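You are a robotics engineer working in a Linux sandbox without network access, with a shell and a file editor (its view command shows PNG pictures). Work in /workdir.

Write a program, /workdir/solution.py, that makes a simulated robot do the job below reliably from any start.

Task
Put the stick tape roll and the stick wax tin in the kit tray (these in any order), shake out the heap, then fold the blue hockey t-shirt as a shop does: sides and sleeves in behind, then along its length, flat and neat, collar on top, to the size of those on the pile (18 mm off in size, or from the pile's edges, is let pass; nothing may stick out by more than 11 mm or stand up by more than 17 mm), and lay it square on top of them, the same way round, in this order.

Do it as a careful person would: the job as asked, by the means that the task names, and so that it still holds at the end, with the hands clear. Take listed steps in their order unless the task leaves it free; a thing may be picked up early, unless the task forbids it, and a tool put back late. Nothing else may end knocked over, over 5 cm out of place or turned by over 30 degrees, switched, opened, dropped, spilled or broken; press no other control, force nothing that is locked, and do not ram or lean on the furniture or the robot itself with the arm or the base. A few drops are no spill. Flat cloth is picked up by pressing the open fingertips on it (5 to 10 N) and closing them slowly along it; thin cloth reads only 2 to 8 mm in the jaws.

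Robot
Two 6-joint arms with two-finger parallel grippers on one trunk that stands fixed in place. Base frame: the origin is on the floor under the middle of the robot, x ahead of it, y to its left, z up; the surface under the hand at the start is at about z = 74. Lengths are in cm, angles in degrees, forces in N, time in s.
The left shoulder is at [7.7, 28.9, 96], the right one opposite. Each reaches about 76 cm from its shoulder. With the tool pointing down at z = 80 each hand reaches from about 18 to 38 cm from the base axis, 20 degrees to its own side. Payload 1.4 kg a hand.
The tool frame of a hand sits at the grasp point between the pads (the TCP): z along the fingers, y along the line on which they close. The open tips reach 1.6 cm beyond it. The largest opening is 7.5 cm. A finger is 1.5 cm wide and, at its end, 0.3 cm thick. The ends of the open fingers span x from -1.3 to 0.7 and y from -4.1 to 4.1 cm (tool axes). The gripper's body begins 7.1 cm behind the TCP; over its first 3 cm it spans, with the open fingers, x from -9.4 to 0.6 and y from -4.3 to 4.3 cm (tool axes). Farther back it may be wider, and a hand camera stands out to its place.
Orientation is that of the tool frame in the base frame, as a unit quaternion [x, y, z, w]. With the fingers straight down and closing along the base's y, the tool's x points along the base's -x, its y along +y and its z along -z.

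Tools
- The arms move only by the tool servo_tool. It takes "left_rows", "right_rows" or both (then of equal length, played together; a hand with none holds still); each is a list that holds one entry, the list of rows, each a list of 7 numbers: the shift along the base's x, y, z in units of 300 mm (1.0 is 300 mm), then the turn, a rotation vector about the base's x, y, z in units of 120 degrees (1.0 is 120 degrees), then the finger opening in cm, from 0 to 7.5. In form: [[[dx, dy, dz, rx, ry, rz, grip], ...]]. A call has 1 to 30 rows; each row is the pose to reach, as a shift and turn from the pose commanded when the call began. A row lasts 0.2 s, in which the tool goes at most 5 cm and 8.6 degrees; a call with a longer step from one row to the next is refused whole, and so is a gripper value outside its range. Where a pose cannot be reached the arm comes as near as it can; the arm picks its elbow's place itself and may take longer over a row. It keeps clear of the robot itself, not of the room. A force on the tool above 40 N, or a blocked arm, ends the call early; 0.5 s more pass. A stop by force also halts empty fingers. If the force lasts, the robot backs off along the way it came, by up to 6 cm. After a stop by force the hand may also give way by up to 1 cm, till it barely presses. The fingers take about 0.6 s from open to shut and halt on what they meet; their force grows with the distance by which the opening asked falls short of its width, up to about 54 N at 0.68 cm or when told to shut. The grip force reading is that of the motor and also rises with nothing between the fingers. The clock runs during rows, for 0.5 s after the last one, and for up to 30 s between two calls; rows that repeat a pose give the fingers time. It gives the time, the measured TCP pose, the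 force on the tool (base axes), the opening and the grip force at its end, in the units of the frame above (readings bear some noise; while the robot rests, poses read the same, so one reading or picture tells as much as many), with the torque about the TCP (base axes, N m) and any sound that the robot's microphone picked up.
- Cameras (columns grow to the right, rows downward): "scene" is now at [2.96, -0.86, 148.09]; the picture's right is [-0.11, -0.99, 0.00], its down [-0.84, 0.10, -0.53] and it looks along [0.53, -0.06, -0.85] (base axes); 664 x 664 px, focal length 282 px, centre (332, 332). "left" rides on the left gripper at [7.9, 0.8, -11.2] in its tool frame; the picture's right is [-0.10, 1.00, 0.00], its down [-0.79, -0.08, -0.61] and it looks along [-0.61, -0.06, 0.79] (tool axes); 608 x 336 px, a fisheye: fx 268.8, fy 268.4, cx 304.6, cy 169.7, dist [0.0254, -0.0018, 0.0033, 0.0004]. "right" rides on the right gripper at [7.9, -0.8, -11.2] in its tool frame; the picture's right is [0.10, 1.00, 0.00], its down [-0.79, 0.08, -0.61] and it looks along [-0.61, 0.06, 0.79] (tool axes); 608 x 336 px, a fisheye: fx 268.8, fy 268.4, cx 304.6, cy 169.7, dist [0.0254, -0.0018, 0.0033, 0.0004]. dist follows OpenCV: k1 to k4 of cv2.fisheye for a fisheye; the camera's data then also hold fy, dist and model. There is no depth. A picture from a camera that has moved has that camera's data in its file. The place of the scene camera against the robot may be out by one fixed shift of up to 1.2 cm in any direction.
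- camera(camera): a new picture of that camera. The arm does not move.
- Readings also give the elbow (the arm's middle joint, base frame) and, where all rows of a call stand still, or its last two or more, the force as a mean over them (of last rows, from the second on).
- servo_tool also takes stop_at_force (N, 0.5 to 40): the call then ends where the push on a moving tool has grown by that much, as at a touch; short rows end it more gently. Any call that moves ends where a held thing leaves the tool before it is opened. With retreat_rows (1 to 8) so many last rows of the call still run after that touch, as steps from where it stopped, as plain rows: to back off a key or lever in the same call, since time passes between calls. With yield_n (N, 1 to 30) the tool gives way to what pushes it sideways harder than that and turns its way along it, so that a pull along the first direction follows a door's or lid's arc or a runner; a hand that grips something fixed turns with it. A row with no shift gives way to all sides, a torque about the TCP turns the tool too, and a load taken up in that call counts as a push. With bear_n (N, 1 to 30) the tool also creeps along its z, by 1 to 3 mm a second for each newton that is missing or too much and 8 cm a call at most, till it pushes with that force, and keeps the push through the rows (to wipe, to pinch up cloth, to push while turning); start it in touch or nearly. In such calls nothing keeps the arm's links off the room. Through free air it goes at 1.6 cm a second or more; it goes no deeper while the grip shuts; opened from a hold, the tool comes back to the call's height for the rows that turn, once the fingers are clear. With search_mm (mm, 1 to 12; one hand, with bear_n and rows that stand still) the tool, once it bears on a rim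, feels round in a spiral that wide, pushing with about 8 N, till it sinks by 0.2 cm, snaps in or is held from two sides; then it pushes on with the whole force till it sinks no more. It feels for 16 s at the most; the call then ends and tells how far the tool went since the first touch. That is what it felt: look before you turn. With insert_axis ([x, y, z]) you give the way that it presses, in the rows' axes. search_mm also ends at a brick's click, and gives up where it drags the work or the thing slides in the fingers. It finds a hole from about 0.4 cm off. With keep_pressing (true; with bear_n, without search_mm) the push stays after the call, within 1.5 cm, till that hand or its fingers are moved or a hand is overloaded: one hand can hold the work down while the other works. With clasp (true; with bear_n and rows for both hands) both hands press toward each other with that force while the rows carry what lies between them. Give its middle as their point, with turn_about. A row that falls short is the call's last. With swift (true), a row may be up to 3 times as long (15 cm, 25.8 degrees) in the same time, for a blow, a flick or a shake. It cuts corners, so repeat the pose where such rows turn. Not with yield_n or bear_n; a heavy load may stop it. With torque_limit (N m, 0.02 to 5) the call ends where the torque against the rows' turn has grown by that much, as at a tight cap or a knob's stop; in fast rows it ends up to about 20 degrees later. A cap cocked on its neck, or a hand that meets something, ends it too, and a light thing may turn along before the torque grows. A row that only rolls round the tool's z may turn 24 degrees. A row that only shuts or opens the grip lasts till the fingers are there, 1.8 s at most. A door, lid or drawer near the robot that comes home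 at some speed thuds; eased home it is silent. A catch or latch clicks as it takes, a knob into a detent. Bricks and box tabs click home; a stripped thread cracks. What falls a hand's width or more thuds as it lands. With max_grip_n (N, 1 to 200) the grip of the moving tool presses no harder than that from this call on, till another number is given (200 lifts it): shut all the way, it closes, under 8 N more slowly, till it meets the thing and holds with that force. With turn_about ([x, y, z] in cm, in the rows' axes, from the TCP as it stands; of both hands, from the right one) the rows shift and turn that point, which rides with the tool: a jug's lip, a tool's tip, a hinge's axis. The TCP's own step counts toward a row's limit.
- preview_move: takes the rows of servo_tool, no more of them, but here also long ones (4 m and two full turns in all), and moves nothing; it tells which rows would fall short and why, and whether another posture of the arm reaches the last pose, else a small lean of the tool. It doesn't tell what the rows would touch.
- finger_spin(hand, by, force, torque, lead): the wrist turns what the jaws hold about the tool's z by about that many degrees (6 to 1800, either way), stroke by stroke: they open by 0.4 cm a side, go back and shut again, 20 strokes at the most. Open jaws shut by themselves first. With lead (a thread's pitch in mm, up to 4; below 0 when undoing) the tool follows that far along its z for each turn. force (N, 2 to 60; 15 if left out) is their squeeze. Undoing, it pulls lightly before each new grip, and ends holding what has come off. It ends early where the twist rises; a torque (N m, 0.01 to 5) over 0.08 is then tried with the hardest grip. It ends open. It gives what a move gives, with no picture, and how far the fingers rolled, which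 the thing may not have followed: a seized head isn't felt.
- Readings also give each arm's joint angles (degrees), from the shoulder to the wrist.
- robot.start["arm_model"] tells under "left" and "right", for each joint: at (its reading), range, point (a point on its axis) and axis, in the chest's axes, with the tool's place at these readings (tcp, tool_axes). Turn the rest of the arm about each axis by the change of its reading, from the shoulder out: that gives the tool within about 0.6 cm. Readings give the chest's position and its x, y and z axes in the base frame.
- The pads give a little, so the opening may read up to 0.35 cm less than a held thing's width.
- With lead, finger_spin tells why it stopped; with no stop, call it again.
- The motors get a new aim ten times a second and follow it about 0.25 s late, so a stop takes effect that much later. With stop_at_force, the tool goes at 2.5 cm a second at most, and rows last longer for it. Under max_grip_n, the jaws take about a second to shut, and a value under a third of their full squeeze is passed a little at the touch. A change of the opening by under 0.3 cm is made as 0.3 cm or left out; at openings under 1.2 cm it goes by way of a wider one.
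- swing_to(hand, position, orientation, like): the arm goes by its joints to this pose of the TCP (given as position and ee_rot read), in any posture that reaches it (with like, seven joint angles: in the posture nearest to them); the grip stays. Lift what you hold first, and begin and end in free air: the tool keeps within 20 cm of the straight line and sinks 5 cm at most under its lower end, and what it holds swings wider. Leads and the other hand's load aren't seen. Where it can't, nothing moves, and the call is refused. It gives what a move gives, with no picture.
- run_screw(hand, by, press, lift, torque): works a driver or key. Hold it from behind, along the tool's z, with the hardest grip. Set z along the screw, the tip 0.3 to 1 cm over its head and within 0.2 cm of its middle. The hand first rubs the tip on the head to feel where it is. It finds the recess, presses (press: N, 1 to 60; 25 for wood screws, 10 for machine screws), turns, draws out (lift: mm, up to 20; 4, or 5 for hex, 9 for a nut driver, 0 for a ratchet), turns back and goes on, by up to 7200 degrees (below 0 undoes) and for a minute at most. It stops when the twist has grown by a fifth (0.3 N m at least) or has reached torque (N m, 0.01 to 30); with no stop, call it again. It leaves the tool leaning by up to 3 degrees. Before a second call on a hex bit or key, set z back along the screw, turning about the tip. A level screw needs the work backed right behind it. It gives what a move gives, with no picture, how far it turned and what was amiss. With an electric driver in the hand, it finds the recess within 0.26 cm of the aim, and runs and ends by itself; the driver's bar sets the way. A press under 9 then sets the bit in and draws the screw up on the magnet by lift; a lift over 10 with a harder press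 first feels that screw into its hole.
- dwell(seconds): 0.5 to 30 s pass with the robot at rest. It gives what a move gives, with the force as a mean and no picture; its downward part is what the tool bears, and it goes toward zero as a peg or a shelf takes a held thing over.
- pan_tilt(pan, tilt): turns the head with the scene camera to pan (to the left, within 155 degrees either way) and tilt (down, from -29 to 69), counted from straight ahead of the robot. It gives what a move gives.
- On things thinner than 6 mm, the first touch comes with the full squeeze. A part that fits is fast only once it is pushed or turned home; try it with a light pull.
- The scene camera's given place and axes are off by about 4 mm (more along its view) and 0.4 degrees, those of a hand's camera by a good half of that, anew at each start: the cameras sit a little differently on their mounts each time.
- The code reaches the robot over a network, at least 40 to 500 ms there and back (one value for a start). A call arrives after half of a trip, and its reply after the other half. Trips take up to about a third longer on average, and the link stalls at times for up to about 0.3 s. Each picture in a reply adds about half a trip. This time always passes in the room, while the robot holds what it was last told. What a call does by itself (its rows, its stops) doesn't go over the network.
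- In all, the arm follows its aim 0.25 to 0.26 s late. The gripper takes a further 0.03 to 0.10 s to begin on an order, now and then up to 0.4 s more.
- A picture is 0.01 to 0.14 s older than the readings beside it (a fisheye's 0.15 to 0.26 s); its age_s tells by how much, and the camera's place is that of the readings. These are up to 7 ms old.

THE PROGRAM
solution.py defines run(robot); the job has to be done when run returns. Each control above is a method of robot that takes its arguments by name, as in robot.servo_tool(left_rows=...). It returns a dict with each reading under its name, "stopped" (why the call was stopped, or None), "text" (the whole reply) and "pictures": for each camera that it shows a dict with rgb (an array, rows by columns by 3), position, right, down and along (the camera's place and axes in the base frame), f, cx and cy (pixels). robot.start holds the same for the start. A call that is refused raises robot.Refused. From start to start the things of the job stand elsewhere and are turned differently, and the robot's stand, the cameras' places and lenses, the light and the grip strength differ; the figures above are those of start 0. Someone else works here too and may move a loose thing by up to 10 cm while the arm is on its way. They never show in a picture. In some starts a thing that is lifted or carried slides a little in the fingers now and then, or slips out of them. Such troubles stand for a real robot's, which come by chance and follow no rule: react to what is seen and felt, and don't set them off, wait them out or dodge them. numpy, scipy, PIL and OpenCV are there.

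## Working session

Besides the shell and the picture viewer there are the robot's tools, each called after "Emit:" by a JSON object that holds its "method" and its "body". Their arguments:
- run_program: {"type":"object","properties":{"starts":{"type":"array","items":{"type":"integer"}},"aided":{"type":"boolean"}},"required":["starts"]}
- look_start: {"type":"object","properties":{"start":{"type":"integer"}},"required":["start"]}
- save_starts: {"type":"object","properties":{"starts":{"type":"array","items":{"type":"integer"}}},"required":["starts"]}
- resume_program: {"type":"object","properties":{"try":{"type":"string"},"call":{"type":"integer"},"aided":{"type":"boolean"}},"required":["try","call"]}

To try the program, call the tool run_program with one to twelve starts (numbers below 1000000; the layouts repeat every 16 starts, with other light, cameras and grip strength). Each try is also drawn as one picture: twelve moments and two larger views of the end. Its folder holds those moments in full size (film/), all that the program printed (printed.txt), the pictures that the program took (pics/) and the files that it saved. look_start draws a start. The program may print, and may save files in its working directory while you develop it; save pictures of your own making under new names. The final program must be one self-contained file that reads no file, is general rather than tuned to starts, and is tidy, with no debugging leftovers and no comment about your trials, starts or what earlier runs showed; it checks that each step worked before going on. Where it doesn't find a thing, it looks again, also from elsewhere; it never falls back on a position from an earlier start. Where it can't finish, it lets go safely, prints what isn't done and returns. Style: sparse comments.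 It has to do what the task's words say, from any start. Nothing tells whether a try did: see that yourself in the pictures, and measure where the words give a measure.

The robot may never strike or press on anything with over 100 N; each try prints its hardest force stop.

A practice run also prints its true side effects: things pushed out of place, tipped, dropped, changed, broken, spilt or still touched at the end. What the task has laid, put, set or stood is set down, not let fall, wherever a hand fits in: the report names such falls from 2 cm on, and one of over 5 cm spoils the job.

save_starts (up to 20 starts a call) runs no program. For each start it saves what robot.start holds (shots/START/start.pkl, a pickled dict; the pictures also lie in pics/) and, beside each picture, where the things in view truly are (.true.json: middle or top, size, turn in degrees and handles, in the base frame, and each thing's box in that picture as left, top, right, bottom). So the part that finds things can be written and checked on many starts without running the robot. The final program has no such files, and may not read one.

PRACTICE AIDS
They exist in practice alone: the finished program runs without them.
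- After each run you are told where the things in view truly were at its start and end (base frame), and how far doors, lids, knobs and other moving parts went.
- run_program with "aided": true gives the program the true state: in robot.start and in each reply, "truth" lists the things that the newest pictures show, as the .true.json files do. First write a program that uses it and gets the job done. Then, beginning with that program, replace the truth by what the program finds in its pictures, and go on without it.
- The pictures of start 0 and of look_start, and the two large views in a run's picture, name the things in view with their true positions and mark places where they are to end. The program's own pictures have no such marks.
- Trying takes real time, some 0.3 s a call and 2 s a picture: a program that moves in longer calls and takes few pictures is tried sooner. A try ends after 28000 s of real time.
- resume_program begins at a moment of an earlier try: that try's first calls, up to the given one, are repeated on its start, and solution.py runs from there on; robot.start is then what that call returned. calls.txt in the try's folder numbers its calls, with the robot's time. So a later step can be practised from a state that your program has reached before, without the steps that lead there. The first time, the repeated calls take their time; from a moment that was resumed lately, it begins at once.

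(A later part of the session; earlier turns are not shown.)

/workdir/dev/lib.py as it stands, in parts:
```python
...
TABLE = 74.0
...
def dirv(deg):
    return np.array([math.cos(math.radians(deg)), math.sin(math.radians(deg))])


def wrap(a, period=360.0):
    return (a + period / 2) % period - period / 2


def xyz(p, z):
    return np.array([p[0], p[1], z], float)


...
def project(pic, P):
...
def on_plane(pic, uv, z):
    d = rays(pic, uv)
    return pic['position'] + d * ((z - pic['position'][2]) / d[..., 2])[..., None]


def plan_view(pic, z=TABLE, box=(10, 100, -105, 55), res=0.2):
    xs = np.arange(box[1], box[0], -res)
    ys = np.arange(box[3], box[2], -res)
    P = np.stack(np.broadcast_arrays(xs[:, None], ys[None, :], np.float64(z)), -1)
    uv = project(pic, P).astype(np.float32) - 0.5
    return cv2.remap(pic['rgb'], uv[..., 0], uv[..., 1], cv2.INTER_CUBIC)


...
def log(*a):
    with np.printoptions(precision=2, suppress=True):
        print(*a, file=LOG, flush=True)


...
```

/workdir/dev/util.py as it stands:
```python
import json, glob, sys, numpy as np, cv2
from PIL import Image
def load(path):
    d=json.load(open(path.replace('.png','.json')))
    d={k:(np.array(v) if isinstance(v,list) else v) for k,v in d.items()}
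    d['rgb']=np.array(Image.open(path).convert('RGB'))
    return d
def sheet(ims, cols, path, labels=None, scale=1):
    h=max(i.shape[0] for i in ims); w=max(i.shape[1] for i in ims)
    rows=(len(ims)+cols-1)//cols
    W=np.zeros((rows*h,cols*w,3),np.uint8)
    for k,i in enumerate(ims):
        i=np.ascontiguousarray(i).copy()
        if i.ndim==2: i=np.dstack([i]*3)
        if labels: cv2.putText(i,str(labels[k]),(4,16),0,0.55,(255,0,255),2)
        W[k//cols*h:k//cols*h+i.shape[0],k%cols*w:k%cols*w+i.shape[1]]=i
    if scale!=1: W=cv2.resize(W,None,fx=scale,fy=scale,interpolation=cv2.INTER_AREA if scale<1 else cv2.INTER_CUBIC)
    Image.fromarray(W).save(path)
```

```bash
cd /workdir; cat runs/007_start2/log.txt; grep -h -E 'sleeve|!|closed' runs/007_start{1,4,9,11,15}/log.txt | cut -c1-170; cat > dev/show.py <<'E'
import sys
from lib import *
from util import *
import os
cols=int(sys.argv[1]); ims=[];labs=[]
box=eval(os.environ.get('BOX','(15,85,-65,15)')); res=float(os.environ.get('RES',0.25)); skip=int(os.environ.get('SKIP',1)); only=os.environ.get('ONLY','')
w=int((box[3]-box[2])/res)
for d in sys.argv[2:]:
    fs=[f for f in sorted(glob.glob(d+'/pics/*.png')) if '/000_' not in f and only in f.split('/')[-1]][skip:] if os.path.isdir(d) else [d]
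    if 'PICK' in os.environ: fs=[fs[i] for i in eval(os.environ['PICK']) if -len(fs)<=i<len(fs)]
    for f in fs:
        p=load(f)
        if 'scene' in f and 'RAW' in os.environ:
            x0,y0,x1,y1=eval(os.environ['RAW']); im=cv2.resize(p['rgb'][y0:y1,x0:x1],(w,w*(y1-y0)//(x1-x0)),interpolation=cv2.INTER_CUBIC)
        else:
            im=plan_view(p,z=float(os.environ.get('Z',74.3)),box=box,res=res) if 'scene' in f else cv2.resize(p['rgb'],(w,w*336//608),interpolation=cv2.INTER_AREA)
        ims.append(im); labs.append(f.split('start')[-1].split('/')[0]+' '+f.split('/')[-1][:-4])
    while os.path.isdir(d) and len(ims)%cols and 'FLOW' not in os.environ: ims.append(np.zeros((2,2,3),np.uint8)); labs.append('')
sheet(ims,cols,'/workdir/v/a.png',labs)
E
ls runs/007_start2/pics | grep png
```

```text
sleeve -1 [ 56.62 -41.92] (7.469658464151197, -27.940810166187077, 10)
near     t=9.1 real=11 right pos [56.55, -41.62, 76.61] cmd [ 56.38 -41.78  76.38] F [-3.9, 1.5, 0.4] w 3.5 gf 0.0 
bear     t=10.7 real=25 right pos [56.79, -41.72, 75.86] cmd [ 56.79 -41.72  75.86] F [-4.8, 1.6, 6.8] w 3.5 gf 0.1 
closed   t=13.9 real=73 right pos [56.94, -41.88, 75.89] cmd [ 56.94 -41.88  75.89] F [3.9, 0.1, 8.1] w 0.28 gf 49.7 
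end      t=16.9 real=120 right pos [55.79, -15.56, 76.81] cmd [ 56.3  -15.36  77.08] F [-4.0, -2.0, 1.4] w 0.28 gf 49.5 
corner [ 26.8 -35.8] [ 22.82 -36.6 ]
near     t=27.4 real=174 right pos [27.73, -34.78, 77.22] cmd [ 28.3 -35.   76.4] F [0.5, -0.1, 1.9] w 3.48 gf 0.1 
bear     t=29.0 real=187 right pos [27.97, -34.83, 76.42] cmd [ 27.97 -34.83  76.42] F [-1.0, 0.4, 1.4] w 3.48 gf 0.0 
closed   t=31.8 real=218 right pos [27.91, -34.91, 75.62] cmd [ 27.91 -34.91  75.62] F [0.8, 0.6, 8.9] w 0.0 gf 37.6 
end      t=34.0 real=240 right pos [24.0, -21.73, 76.72] cmd [ 24.3  -21.35  76.82] F [0.6, 0.3, 0.1] w 0.0 gf 37.3 
sleeve 1 [56.58  5.28] (21.08430018681797, 28.059189833812923, 34)
near     t=45.9 real=263 right pos [55.01, 4.59, 76.68] cmd [55.79  4.86 76.13] F [-0.6, 0.8, 0.9] w 3.5 gf 0.1 
bear     t=47.5 real=279 right pos [55.86, 5.06, 76.48] cmd [55.86  5.06 76.48] F [-4.5, -3.5, 5.4] w 3.5 gf 0.1 
closed   t=50.5 real=311 right pos [56.62, 5.62, 76.46] cmd [56.62  5.62 76.46] F [-4.3, -3.2, 6.3] w 0.3 gf 39.5 
end      t=53.5 real=349 right pos [55.56, -21.94, 77.11] cmd [ 56.36 -21.28  77.91] F [-2.3, 0.0, 2.1] w 0.3 gf 39.4 
corner [29.7  0.2] [22.78 -0.1 ]
near     t=65.3 real=396 right pos [30.65, -1.11, 77.22] cmd [31.2 -0.6 76.4] F [0.1, -0.4, 0.6] w 3.5 gf 0.1 
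bear     t=66.9 real=406 right pos [30.81, -1.09, 75.95] cmd [30.81 -1.09 75.95] F [0.1, 0.3, 2.2] w 3.5 gf 0.3 
closed   t=70.5 real=441 right pos [30.59, -1.3, 75.89] cmd [30.59 -1.3  75.89] F [0.2, -1.0, 7.6] w 0.25 gf 52.9 
end      t=72.7 real=466 right pos [24.23, -15.16, 76.9] cmd [ 24.3  -15.35  77.09] F [-0.3, -0.3, 0.0] w 0.25 gf 53.0 
sleeve -1 [ 62.72 -54.31] (20.921107359650193, -28.414321762110205, 34)
closed   t=14.0 real=74 right pos [63.67, -54.52, 75.34] cmd [ 63.67 -54.52  75.34] F [-6.1, 2.1, 7.5] w 0.24 gf 56.4 
closed   t=42.8 real=327 right pos [28.2, -40.54, 75.87] cmd [ 28.2  -40.54  75.87] F [0.3, 0.7, 7.1] w 0.73 gf 9.7 
sleeve 1 [63.08 -4.31] (23.135836261336575, 27.585678237889795, 38)
closed   t=68.0 real=485 right pos [63.5, -3.73, 75.33] cmd [63.5  -3.73 75.33] F [-4.4, -2.4, 7.2] w 0.09 gf 59.0 
closed   t=87.7 real=588 right pos [27.18, -18.71, 76.02] cmd [ 27.18 -18.71  76.02] F [1.7, 0.1, 8.2] w 0.19 gf 57.9 
closed   t=18.1 real=110 right pos [27.16, -35.88, 75.7] cmd [ 27.16 -35.88  75.7 ] F [-1.8, 0.8, 7.3] w 0.44 gf 10.6 
sleeve -1 [ 59.38 -43.11] (13.567584408487594, -29.47941750375506, 20)
closed   t=35.6 real=250 right pos [59.01, -43.16, 76.01] cmd [ 59.01 -43.16  76.01] F [0.3, 0.1, 9.1] w 0.22 gf 53.2 
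closed   t=56.0 real=368 right pos [26.63, -2.97, 75.96] cmd [26.63 -2.97 75.96] F [2.3, 0.0, 7.1] w 0.33 gf 45.7 
sleeve 1 [60.6   4.07] None
sleeve -1 [ 55.28 -39.76] (5.070479190224072, -31.912582026126245, 5)
closed   t=12.8 real=61 right pos [55.19, -39.31, 75.8] cmd [ 55.19 -39.31  75.8 ] F [1.1, -0.3, 7.1] w 0.32 gf 44.2 
closed   t=31.3 real=245 right pos [26.69, -22.06, 76.23] cmd [ 26.69 -22.06  76.23] F [-0.1, -1.9, 6.5] w 0.26 gf 40.5 
sleeve 1 [58.28  4.13] (23.705353360620332, 24.087417973873755, 38)
closed   t=51.2 real=353 right pos [59.09, 4.85, 75.04] cmd [59.09  4.85 75.04] F [-4.4, -4.1, 7.0] w 0.0 gf 34.8 
closed   t=69.7 real=436 right pos [28.67, 1.51, 75.9] cmd [28.67  1.51 75.9 ] F [-1.7, -2.4, 7.7] w 0.0 gf 37.8 
sleeve -1 [ 58.23 -45.65] (13.303424649045846, -29.717766023605606, 20)
closed   t=14.1 real=75 right pos [58.39, -45.72, 75.63] cmd [ 58.39 -45.72  75.63] F [-5.2, 1.1, 6.8] w 0.23 gf 56.3 
closed   t=37.7 real=301 right pos [25.94, -31.35, 76.13] cmd [ 25.94 -31.35  76.13] F [0.7, 0.8, 4.9] w 0.2 gf 55.6 
sleeve 1 [59.64  1.53] (20.81610359080623, 26.282233976394394, 34)
closed   t=56.9 real=414 right pos [60.51, 2.16, 75.65] cmd [60.51  2.16 75.65] F [-4.7, -4.5, 5.5] w 0.25 gf 35.8 
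closed   t=81.2 real=571 right pos [27.4, -9.22, 76.04] cmd [27.4  -9.22 76.04] F [1.4, 2.0, 6.7] w 0.29 gf 56.3 
closed   t=13.2 real=78 right pos [20.29, -50.17, 75.85] cmd [ 20.29 -50.17  75.85] F [1.1, -0.9, 8.6] w 0.28 gf 57.3 
sleeve -1 [ 52.55 -57.44] (9.038794173205464, -30.132053707584106, 15)
closed   t=29.3 real=206 right pos [51.95, -57.03, 76.24] cmd [ 51.95 -57.03  76.24] F [-2.3, -0.5, 6.1] w 0.18 gf 49.6 
closed   t=48.8 real=328 right pos [20.93, -15.3, 75.78] cmd [ 20.93 -15.3   75.78] F [-0.3, -0.2, 7.3] w 0.16 gf 57.1 
   ! None [('right hand out of reach, approached as far as the arm can', "row 6 (row 6: the arm would meet the robot's body; short by 2.0 cm and 0.0 degrees)")]
   ! None [('right hand out of reach, approached as far as the arm can', "row 1 (row 1: the arm would meet the robot's body; short by 2.4 cm and 0.0 degrees)")]
sleeve 1 [ 54.3  -10.27] (6.365424910825811, 25.867946292415894, 10)
closed   t=65.9 real=427 right pos [54.17, -10.23, 76.14] cmd [ 54.17 -10.23  76.14] F [-4.2, -1.5, 5.9] w 0.3 gf 56.7 
000_left.png
000_right.png
000_scene.png
003_scene.png
014_scene.png
015_scene.png
026_scene.png
037_scene.png
038_scene.png
049_scene.png
```

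```bash
cd /workdir; PICK="[0,2,3,4]" python3 dev/show.py 4 runs/007_start{2,1,9,11}; cp v/a.png v/b.png;  python3 dev/show.py 5 runs/007_start{4,15}
```

```text
(no output)
```

View /workdir/v/b.png

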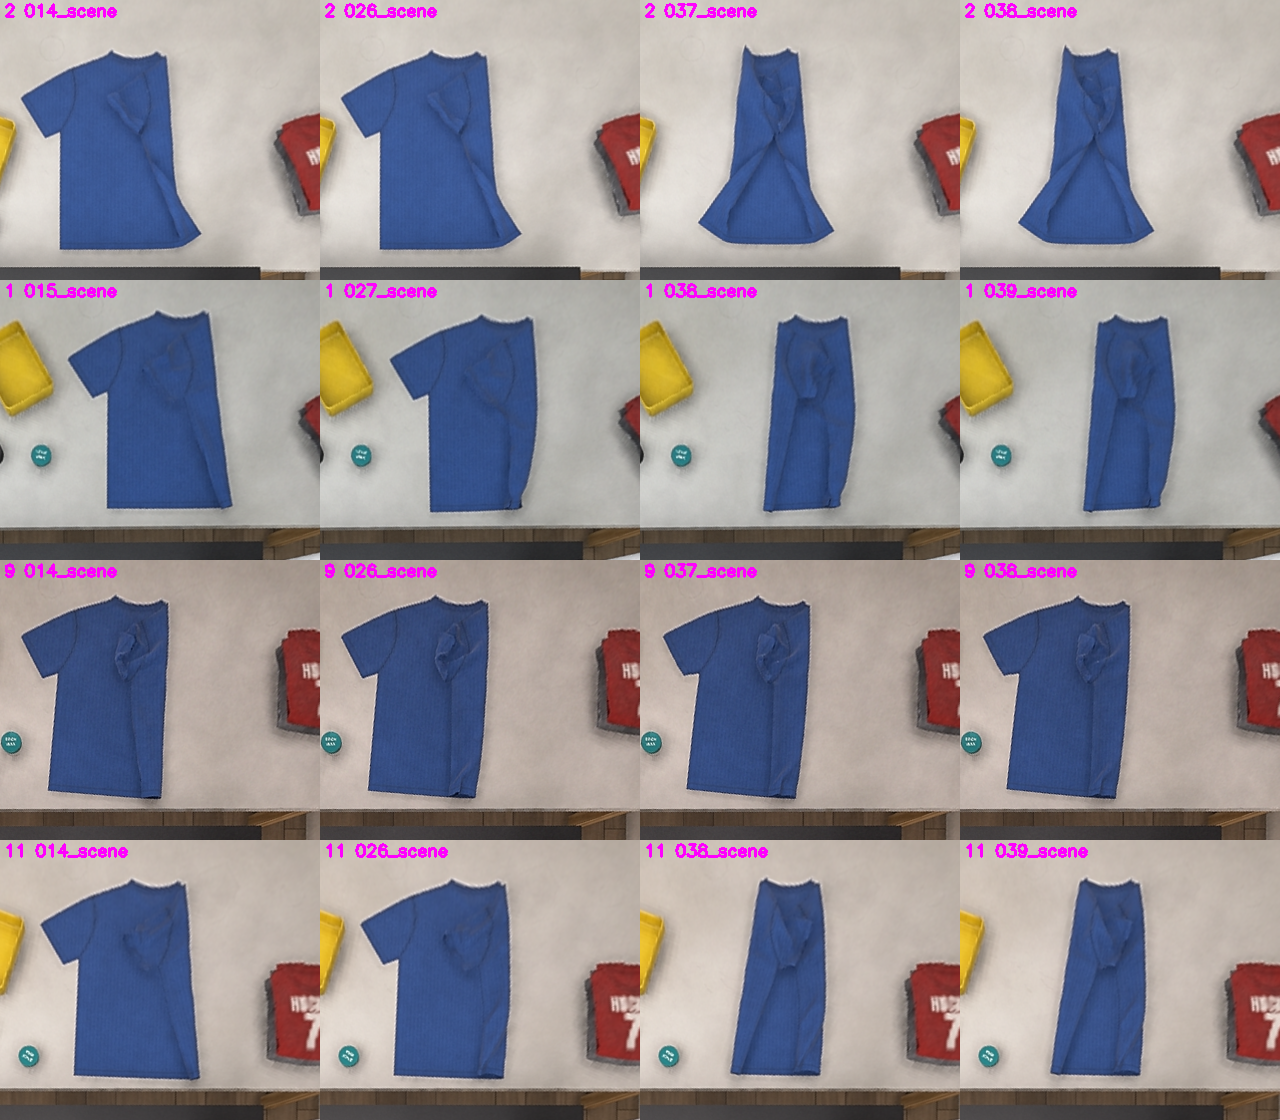

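View /workdir/v/a.png

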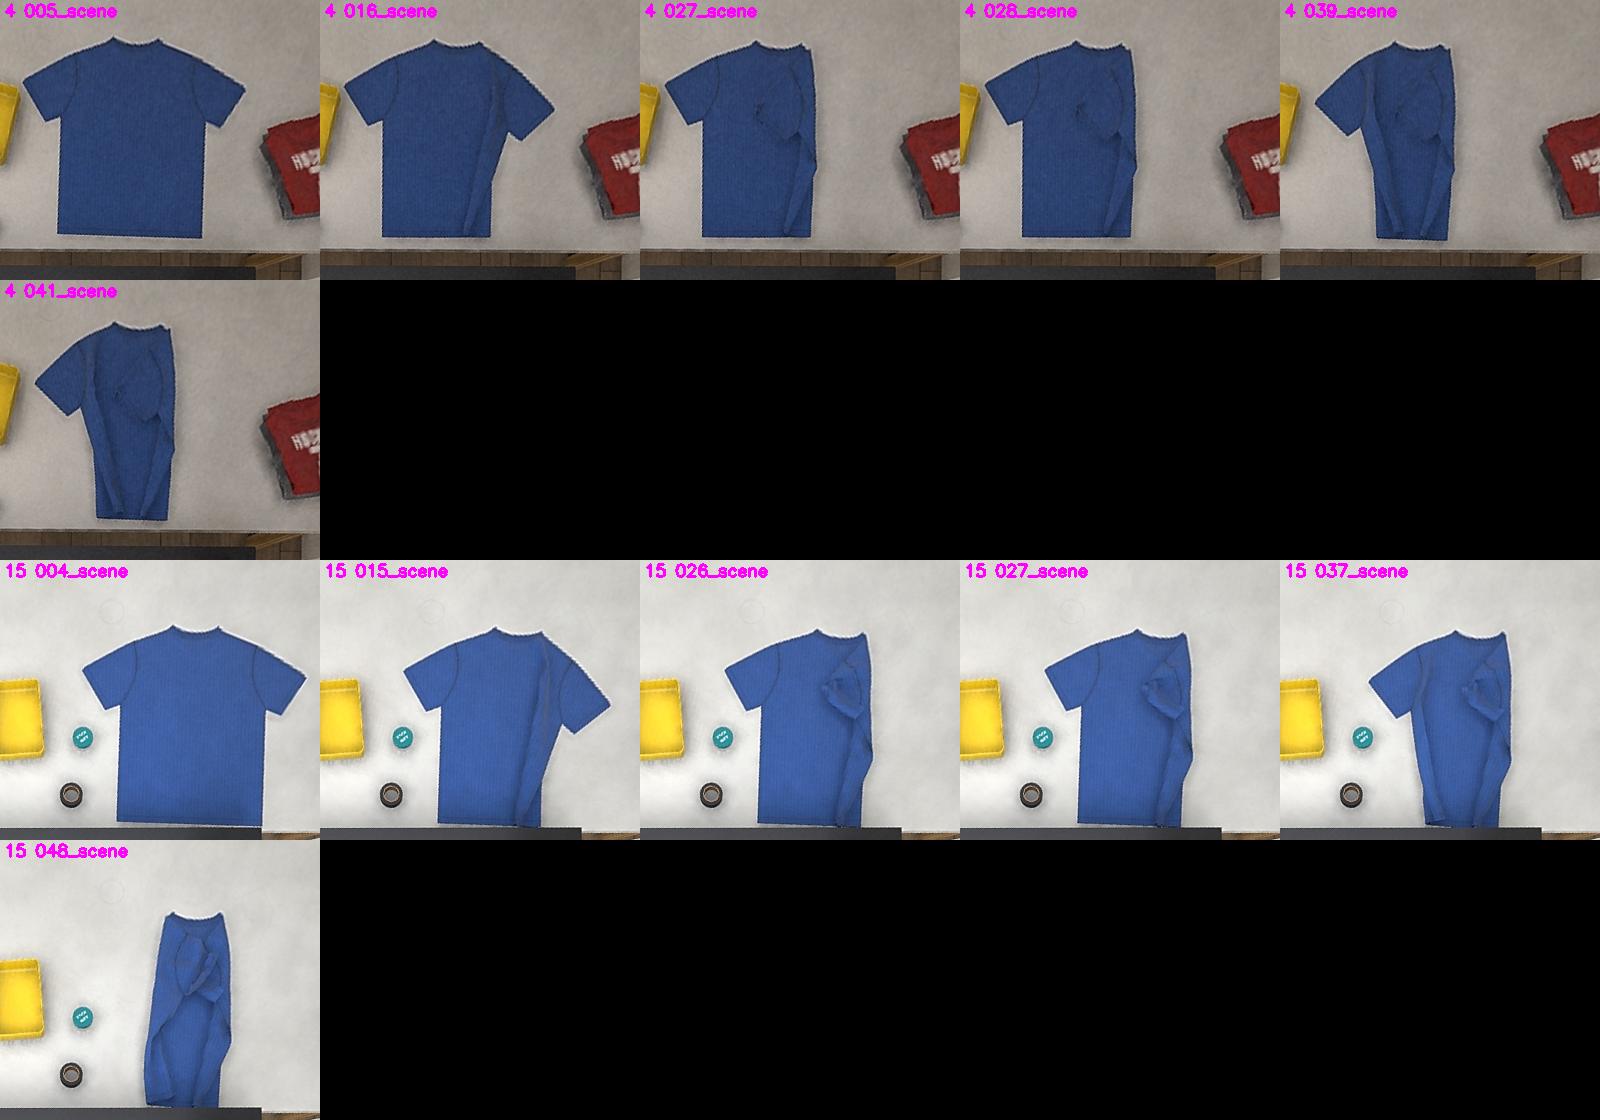

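```bash
cd /workdir; cat > dev/vis.py <<'E'


# ---------------------------------------------------------------- seeing

RES = 0.25
BOX = (8.0, 100.0, -110.0, 60.0)
GRID = np.stack(np.broadcast_arrays(np.arange(BOX[1], BOX[0], -RES)[:, None], np.arange(BOX[3], BOX[2], -RES)[None, :]), -1)


def to_cell(p):
    p = np.asarray(p, float)
    return np.stack([(BOX[3] - p[..., 1]) / RES, (BOX[1] - p[..., 0]) / RES], -1)


def to_base(c):
    c = np.asarray(c, float)
    return np.stack([BOX[1] - c[..., 1] * RES, BOX[3] - c[..., 0] * RES], -1)


def lift(P, z):
    P = np.asarray(P, float)
    return np.concatenate([P[..., :2], np.broadcast_to(np.asarray(z, float), P.shape[:-1])[..., None]], -1)


def sample(img, uv, border=0):
    uv = np.asarray(uv, np.float32)
    flat = uv.ndim == 2
    uv = uv[None] if flat else uv
    out = cv2.remap(img, uv[..., 0].copy(), uv[..., 1].copy(), cv2.INTER_LINEAR, borderValue=border)
    return out[0] if flat else out


def disc(r):
    n = 2 * int(round(r)) + 1
    return cv2.getStructuringElement(cv2.MORPH_ELLIPSE, (n, n))


def blobs(mask):
    n, lab, st, _ = cv2.connectedComponentsWithStats(mask.astype(np.uint8))
    return [lab == i for i in sorted(range(1, n), key=lambda i: -st[i, 4])[:12]]


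def filled(mask):
    cs, _ = cv2.findContours(mask.astype(np.uint8), cv2.RETR_EXTERNAL, cv2.CHAIN_APPROX_NONE)
    return cv2.drawContours(np.zeros(mask.shape, np.uint8), cs, -1, 1, -1) > 0


def outline(mask):
    cs, _ = cv2.findContours(mask.astype(np.uint8), cv2.RETR_EXTERNAL, cv2.CHAIN_APPROX_NONE)
    return max(cs, key=len)[:, 0].astype(float)


class View:
    """A picture, its colours taken relative to the table's and sorted into the things of the job."""

    def __init__(self, pic, hand=None, opening=None, white=None):
        self.pic = pic
        img = cv2.GaussianBlur(pic['rgb'].astype(np.float32), (0, 0), 0.7)
        self.free = np.ones(img.shape[:2], bool)
        if hand:
            self.free = ~self.own_fingers(hand, opening)
        top = sample(img * self.free[..., None], self.pixel(lift(GRID[60:280:4, ::4], TABLE))).reshape(-1, 3)
        pale = top[(top.min(1) > 0.62 * top.max(1)) & (top.max(1) > 70)]
        if len(pale) > 60:
            white = np.median(pale[pale.sum(1) >= np.percentile(pale.sum(1), 40)], axis=0)
        self.white = white if white is not None else np.full(3, 180.0)
        self.norm = img / self.white.astype(np.float32)
        r, g, b = np.moveaxis(self.norm, -1, 0)
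        hi, lo = self.norm.max(-1), self.norm.min(-1)
        self.masks = {
            'blue': (b > 1.5 * r + 0.02) & (b > 1.27 * g),
            'teal': (g > 1.35 * r + 0.04) & (b < 1.25 * g) & (b > 0.7 * g),
            'yellow': (b < 0.55 * g) & (g > 0.62 * r) & (r > 0.45),
            'red': (r > 1.7 * g + 0.03) & (r > 1.7 * b),
            'dark': (hi < 0.45) & (b < 1.35 * r + 0.02) & (r < 1.7 * g + 0.03),
            'pale': (lo > 0.55) & (lo > 0.78 * hi)}
        self.masks = {k: m & self.free for k, m in self.masks.items()}

    def pixel(self, P):
        return project(self.pic, P) - 0.5

    def point(self, uv, z):
        return on_plane(self.pic, np.asarray(uv, float) + 0.5, z)

    def own_fingers(self, hand, opening):
        p, R = hand
        out = np.zeros(self.pic['rgb'].shape[:2], np.uint8)
        for s in (-1, 1):
            y = opening / 2
            pts = [(x, s * (y + t), z) for z, xs, ts in ((1.8, (-1.4, 0.8), (-0.3, 0.6)), (-4.5, (-5.5, 1.2), (-0.4, 3.0)),
                                                          (-7.1, (-7.0, 1.2), (-0.4, 3.0))) for x in xs for t in ts]
            cv2.fillConvexPoly(out, cv2.convexHull(self.pixel(p + np.array(pts) @ R.T).astype(np.int32)), 1)
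        body = [(x, y, z) for x, z in ((-9.4, -6.6), (1.2, -6.6), (1.2, -12.0)) for y in np.linspace(-5.5, 5.5, 7)]
        cv2.fillConvexPoly(out, cv2.convexHull(self.pixel(p + np.array(body) @ R.T).astype(np.int32)), 1)
        v, u = np.indices(out.shape)
        return (out > 0) | (np.hypot(u - self.pic['cx'], v - self.pic['cy']) > 1.08 * self.pic['f'])

    def plan(self, name, z=TABLE):
        img = self.free if name == 'free' else self.masks[name]
        return sample(img.astype(np.float32), self.pixel(lift(GRID, z))) > 0.5

    def fit_solid(self, inside, shape, start, spread):
        """Moves a convex solid, shape(params) -> corners, till its silhouette covers the inside pixels best."""
        gain = inside.astype(np.float32) - (self.masks['pale'] & ~inside)

        def score(q):
            hull = cv2.convexHull(self.pixel(shape(q)).astype(np.float32))[:, 0]
            lo = np.clip(np.floor(hull.min(0)).astype(int) - 1, 0, gain.shape[::-1])
            hi = np.clip(np.ceil(hull.max(0)).astype(int) + 2, 0, gain.shape[::-1])
            if min(hi - lo) < 2:
                return -1e9
            m = np.zeros((hi - lo)[::-1] * 3, np.uint8)
            cv2.fillConvexPoly(m, np.round(((hull - lo) * 3 + 1) * 16).astype(np.int32), 255, shift=4)
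            m = cv2.resize(m, None, fx=1 / 3, fy=1 / 3, interpolation=cv2.INTER_AREA)
            return float((m * gain[lo[1]:hi[1], lo[0]:hi[0]]).sum()) / 255

        return climb(score, start, spread)


def climb(score, start, spread, levels=5):
    q, step = np.array(start, float), np.array(spread, float)
    best = score(q)
    for _ in range(levels):
        for _ in range(12):
            before = best
            for i in range(len(q)):
                for s in (1, -1):
                    t = q.copy()
                    t[i] += s * step[i]
                    v = score(t)
                    if v > best:
                        q, best = t, v
            if best == before:
                break
        step /= 2
    return q, best


def box_corners(q, size, z0, z1):
    u, v = dirv(q[2]) * size[0] / 2, dirv(q[2] + 90) * size[1] / 2
    return np.array([xyz(q[:2] + a * u + b * v, z) for a in (-1, 1) for b in (-1, 1) for z in (z0, z1)])


ROUND = {'tape roll': ('dark', 5.7), 'wax tin': ('teal', 5.0)}
ROUND_TOP = TABLE + 2.5
TRAY = (18.0, 13.0, 3.5)
RING = np.array([dirv(a) for a in range(0, 360, 15)])


def find_round(view, name, near=None, within=14.0, edge=BOX[0]):
    colour, size = ROUND[name]
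    mask = view.plan(colour, ROUND_TOP - 0.6) & (GRID[..., 0] > edge + 0.5)
    if near is not None:
        mask &= np.linalg.norm(GRID - near, axis=-1) < within + size / 2
    mask = filled(cv2.morphologyEx(mask.astype(np.uint8), cv2.MORPH_CLOSE, disc(3)))
    found = []
    for m in blobs(cv2.morphologyEx(mask.astype(np.uint8), cv2.MORPH_OPEN, disc(3))):
        pts = GRID[m]
        ratio = m.sum() * RES ** 2 / (math.pi * size ** 2 / 4)
        if 0.4 < ratio < 2.0 and np.linalg.norm(pts - pts.mean(0), axis=1).max() < 0.9 * size:
            found.append((abs(math.log(ratio / 1.15)), tuple(pts.mean(0))))
    if not found:
        return None
    c = np.array(min(found)[1])
    if colour == 'teal':
        heights, inside = (ROUND_TOP - 0.8, ROUND_TOP), view.masks[colour]
    else:
        heights, inside = (TABLE, ROUND_TOP), view.masks[colour]
    inside = filled(cv2.morphologyEx(inside.astype(np.uint8), cv2.MORPH_CLOSE, disc(1)))
    q, _ = view.fit_solid(inside, lambda q: np.concatenate([lift(q + RING * size / 2, z) for z in heights]), c, (0.5, 0.5))
    return q


def find_tray(view, near=None, edge=BOX[0]):
    """x, y and the heading of the long side."""
    mask = view.plan('yellow', TABLE + 2) & (GRID[..., 0] > edge)
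    mask &= GRID[..., 1] < 45 if near is None else np.linalg.norm(GRID - near[:2], axis=-1) < 24
    parts = [m for m in blobs(mask) if m.sum() * RES ** 2 > 4]
    if sum(m.sum() for m in parts) * RES ** 2 < 50:
        return None
    c = GRID[parts[0]].mean(0)
    c = np.concatenate([GRID[m] for m in parts if np.linalg.norm(GRID[m].mean(0) - c) < 16]).mean(0)
    starts = [(*c, a) for a in range(0, 180, 30)] if near is None else [near, (*c, near[2])]
    fits = [view.fit_solid(view.masks['yellow'], lambda q: box_corners(q, TRAY, TABLE, TABLE + TRAY[2]), s, (1.5, 1.5, 8))
            for s in starts]
    return max(fits, key=lambda f: f[1])[0]


def find_edge(view):
    """x of the table's front edge."""
    top = (view.plan('pale') | view.plan('blue'))[:, (GRID[0, :, 1] < 20) & (GRID[0, :, 1] > -35)].mean(1)
    xs = GRID[:, 0, 0]
    gone = (top < 0.3) & (xs < 40)
    return float(xs[np.argmax(gone)]) + 1.0
E
cat > dev/mk.sh <<'E'
#!/bin/bash
cd /workdir; cat dev/lib.py dev/vis.py "$@" > solution.py; python3 -c "import ast;ast.parse(open('solution.py').read())"
E
cat > dev/all.py <<'E'
import os,sys
sys.path.insert(0,'/workdir/dev')
from util import *
__name__='lib'
for _f in os.environ.get('MODS','lib vis').split():
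    exec(compile(open(f'/workdir/dev/{_f}.py').read(),_f+'.py','exec'))
def hand_pose(pic,side):
    """tool pose from the camera's"""
    s=1 if side=='left' else -1
    C=np.array([[-0.10*s,1,0],[-0.79,-0.08*s,-0.61],[-0.61,-0.06*s,0.79]]).T
    U,_,V=np.linalg.svd(C); C=U@V
    R=np.stack([pic['right'],pic['down'],pic['along']],1)@C.T
    return pic['position']-R@np.array([7.9,0.8*s,-11.2]),R
def truth0(i):
    return {t['name']:t for t in json.load(open(f'/workdir/shots/{i%16}/pics/000_scene.true.json'))['things']}
E
cd dev; python3 - <<'E'
from all import *
import time
for i in range(16):
    p=load(sorted(glob.glob(f'../runs/00[45]_start{i}/pics/*scene.png'))[-1])
    t0=time.time(); V=View(p); T=truth0(i); E=find_edge(V)
    a=find_round(V,'tape roll',edge=E); b=find_round(V,'wax tin',edge=E); c=find_tray(V,edge=E)
    f=lambda q,n,k='centre': None if q is None else (q[:2]-T[n][k][:2]).round(1)
    print(i,E,f(a,'stick tape roll'),f(b,'stick wax tin'),f(c,'tray','top'),round(wrap(c[2]-T['tray']['yaw']-90,180),1),V.white.round(),round(time.time()-t0,2))
ims=[]
for f,s,w in [('../shots/0/pics/000_left.png','left',7.5),('../shots/1/pics/000_right.png','right',7.5),('../runs/006_start2/pics/020_right.png','right',3),('../runs/006_start2/pics/011_right.png','right',.3)]:
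    p=load(f); V=View(p,hand_pose(p,s),w); im=p['rgb'].copy()
    for k,c in dict(blue=(0,255,255),teal=(255,0,255),yellow=(0,0,255),red=(255,255,0),dark=(255,128,0)).items():
        cv2.drawContours(im,cv2.findContours(V.masks[k].astype(np.uint8),cv2.RETR_LIST,cv2.CHAIN_APPROX_NONE)[0],-1,c,1)
    cv2.drawContours(im,cv2.findContours(V.free.astype(np.uint8),cv2.RETR_LIST,cv2.CHAIN_APPROX_NONE)[0],-1,(0,255,0),1)
    ims.append(im)
sheet(ims,2,'../v/a.png')
E
```

```text
0 29.0 [ 1.1 -0.6] [ 1.  -0.9] [ 1.4 -0.7] -1.0 [187. 181. 176.] 0.16
1 24.0 [0.4 0.6] [0.5 0.4] [0.5 0.7] -0.5 [187. 186. 180.] 0.16
2 19.25 [-0.4  0.4] [-0.4  0.5] [-0.1  0.6] 1.5 [207. 201. 193.] 0.16
3 23.75 [ 0.3 -0.8] [ 0.4 -0.9] [ 0.6 -0.9] -1.0 [187. 185. 180.] 0.15
4 23.5 [0.2 1. ] [0.  1.2] [0.3 1. ] 0.5 [171. 163. 154.] 0.15
5 29.25 [1.4 0.7] [1.1 0.6] [1.6 0.7] 0.5 [199. 194. 179.] 0.15
6 28.25 [0.4 0.9] [0.4 0.8] [0.4 1. ] 1.5 [210. 205. 202.] 0.14
7 24.5 [1.  1.3] [1.1 1.2] [1.4 1.5] 0.0 [191. 183. 169.] 0.17
8 28.0 [-0.1  0.9] [-0.2  0.8] [0.4 1. ] 0.0 [214. 213. 203.] 0.16
9 23.5 [-0.1  0.9] [-0.   0.9] [0.5 1. ] 1.0 [185. 171. 162.] 0.15
10 23.25 [-0.1  0.1] [-0.1 -0.1] [0.1 0. ] 0.0 [185. 168. 158.] 0.14
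11 23.5 [ 0.3 -0.1] [ 0.1 -0. ] [ 0.3 -0.1] 0.5 [208. 196. 185.] 0.15
12 23.0 [-0.5 -0.2] [-0.5 -0.1] [-0.3 -0.1] 0.5 [187. 174. 163.] 0.14
13 27.75 [-0.1 -0.2] [-0.2 -0.1] [ 0.1 -0.1] -1.0 [163. 152. 142.] 0.15
14 28.25 [0.2 0.7] [0.1 0.8] [0.4 1. ] 0.5 [153. 154. 153.] 0.15
15 19.0 [-0.7  0.3] [-0.8  0.4] [-0.6  0.3] 0.5 [224. 223. 217.] 0.15
```

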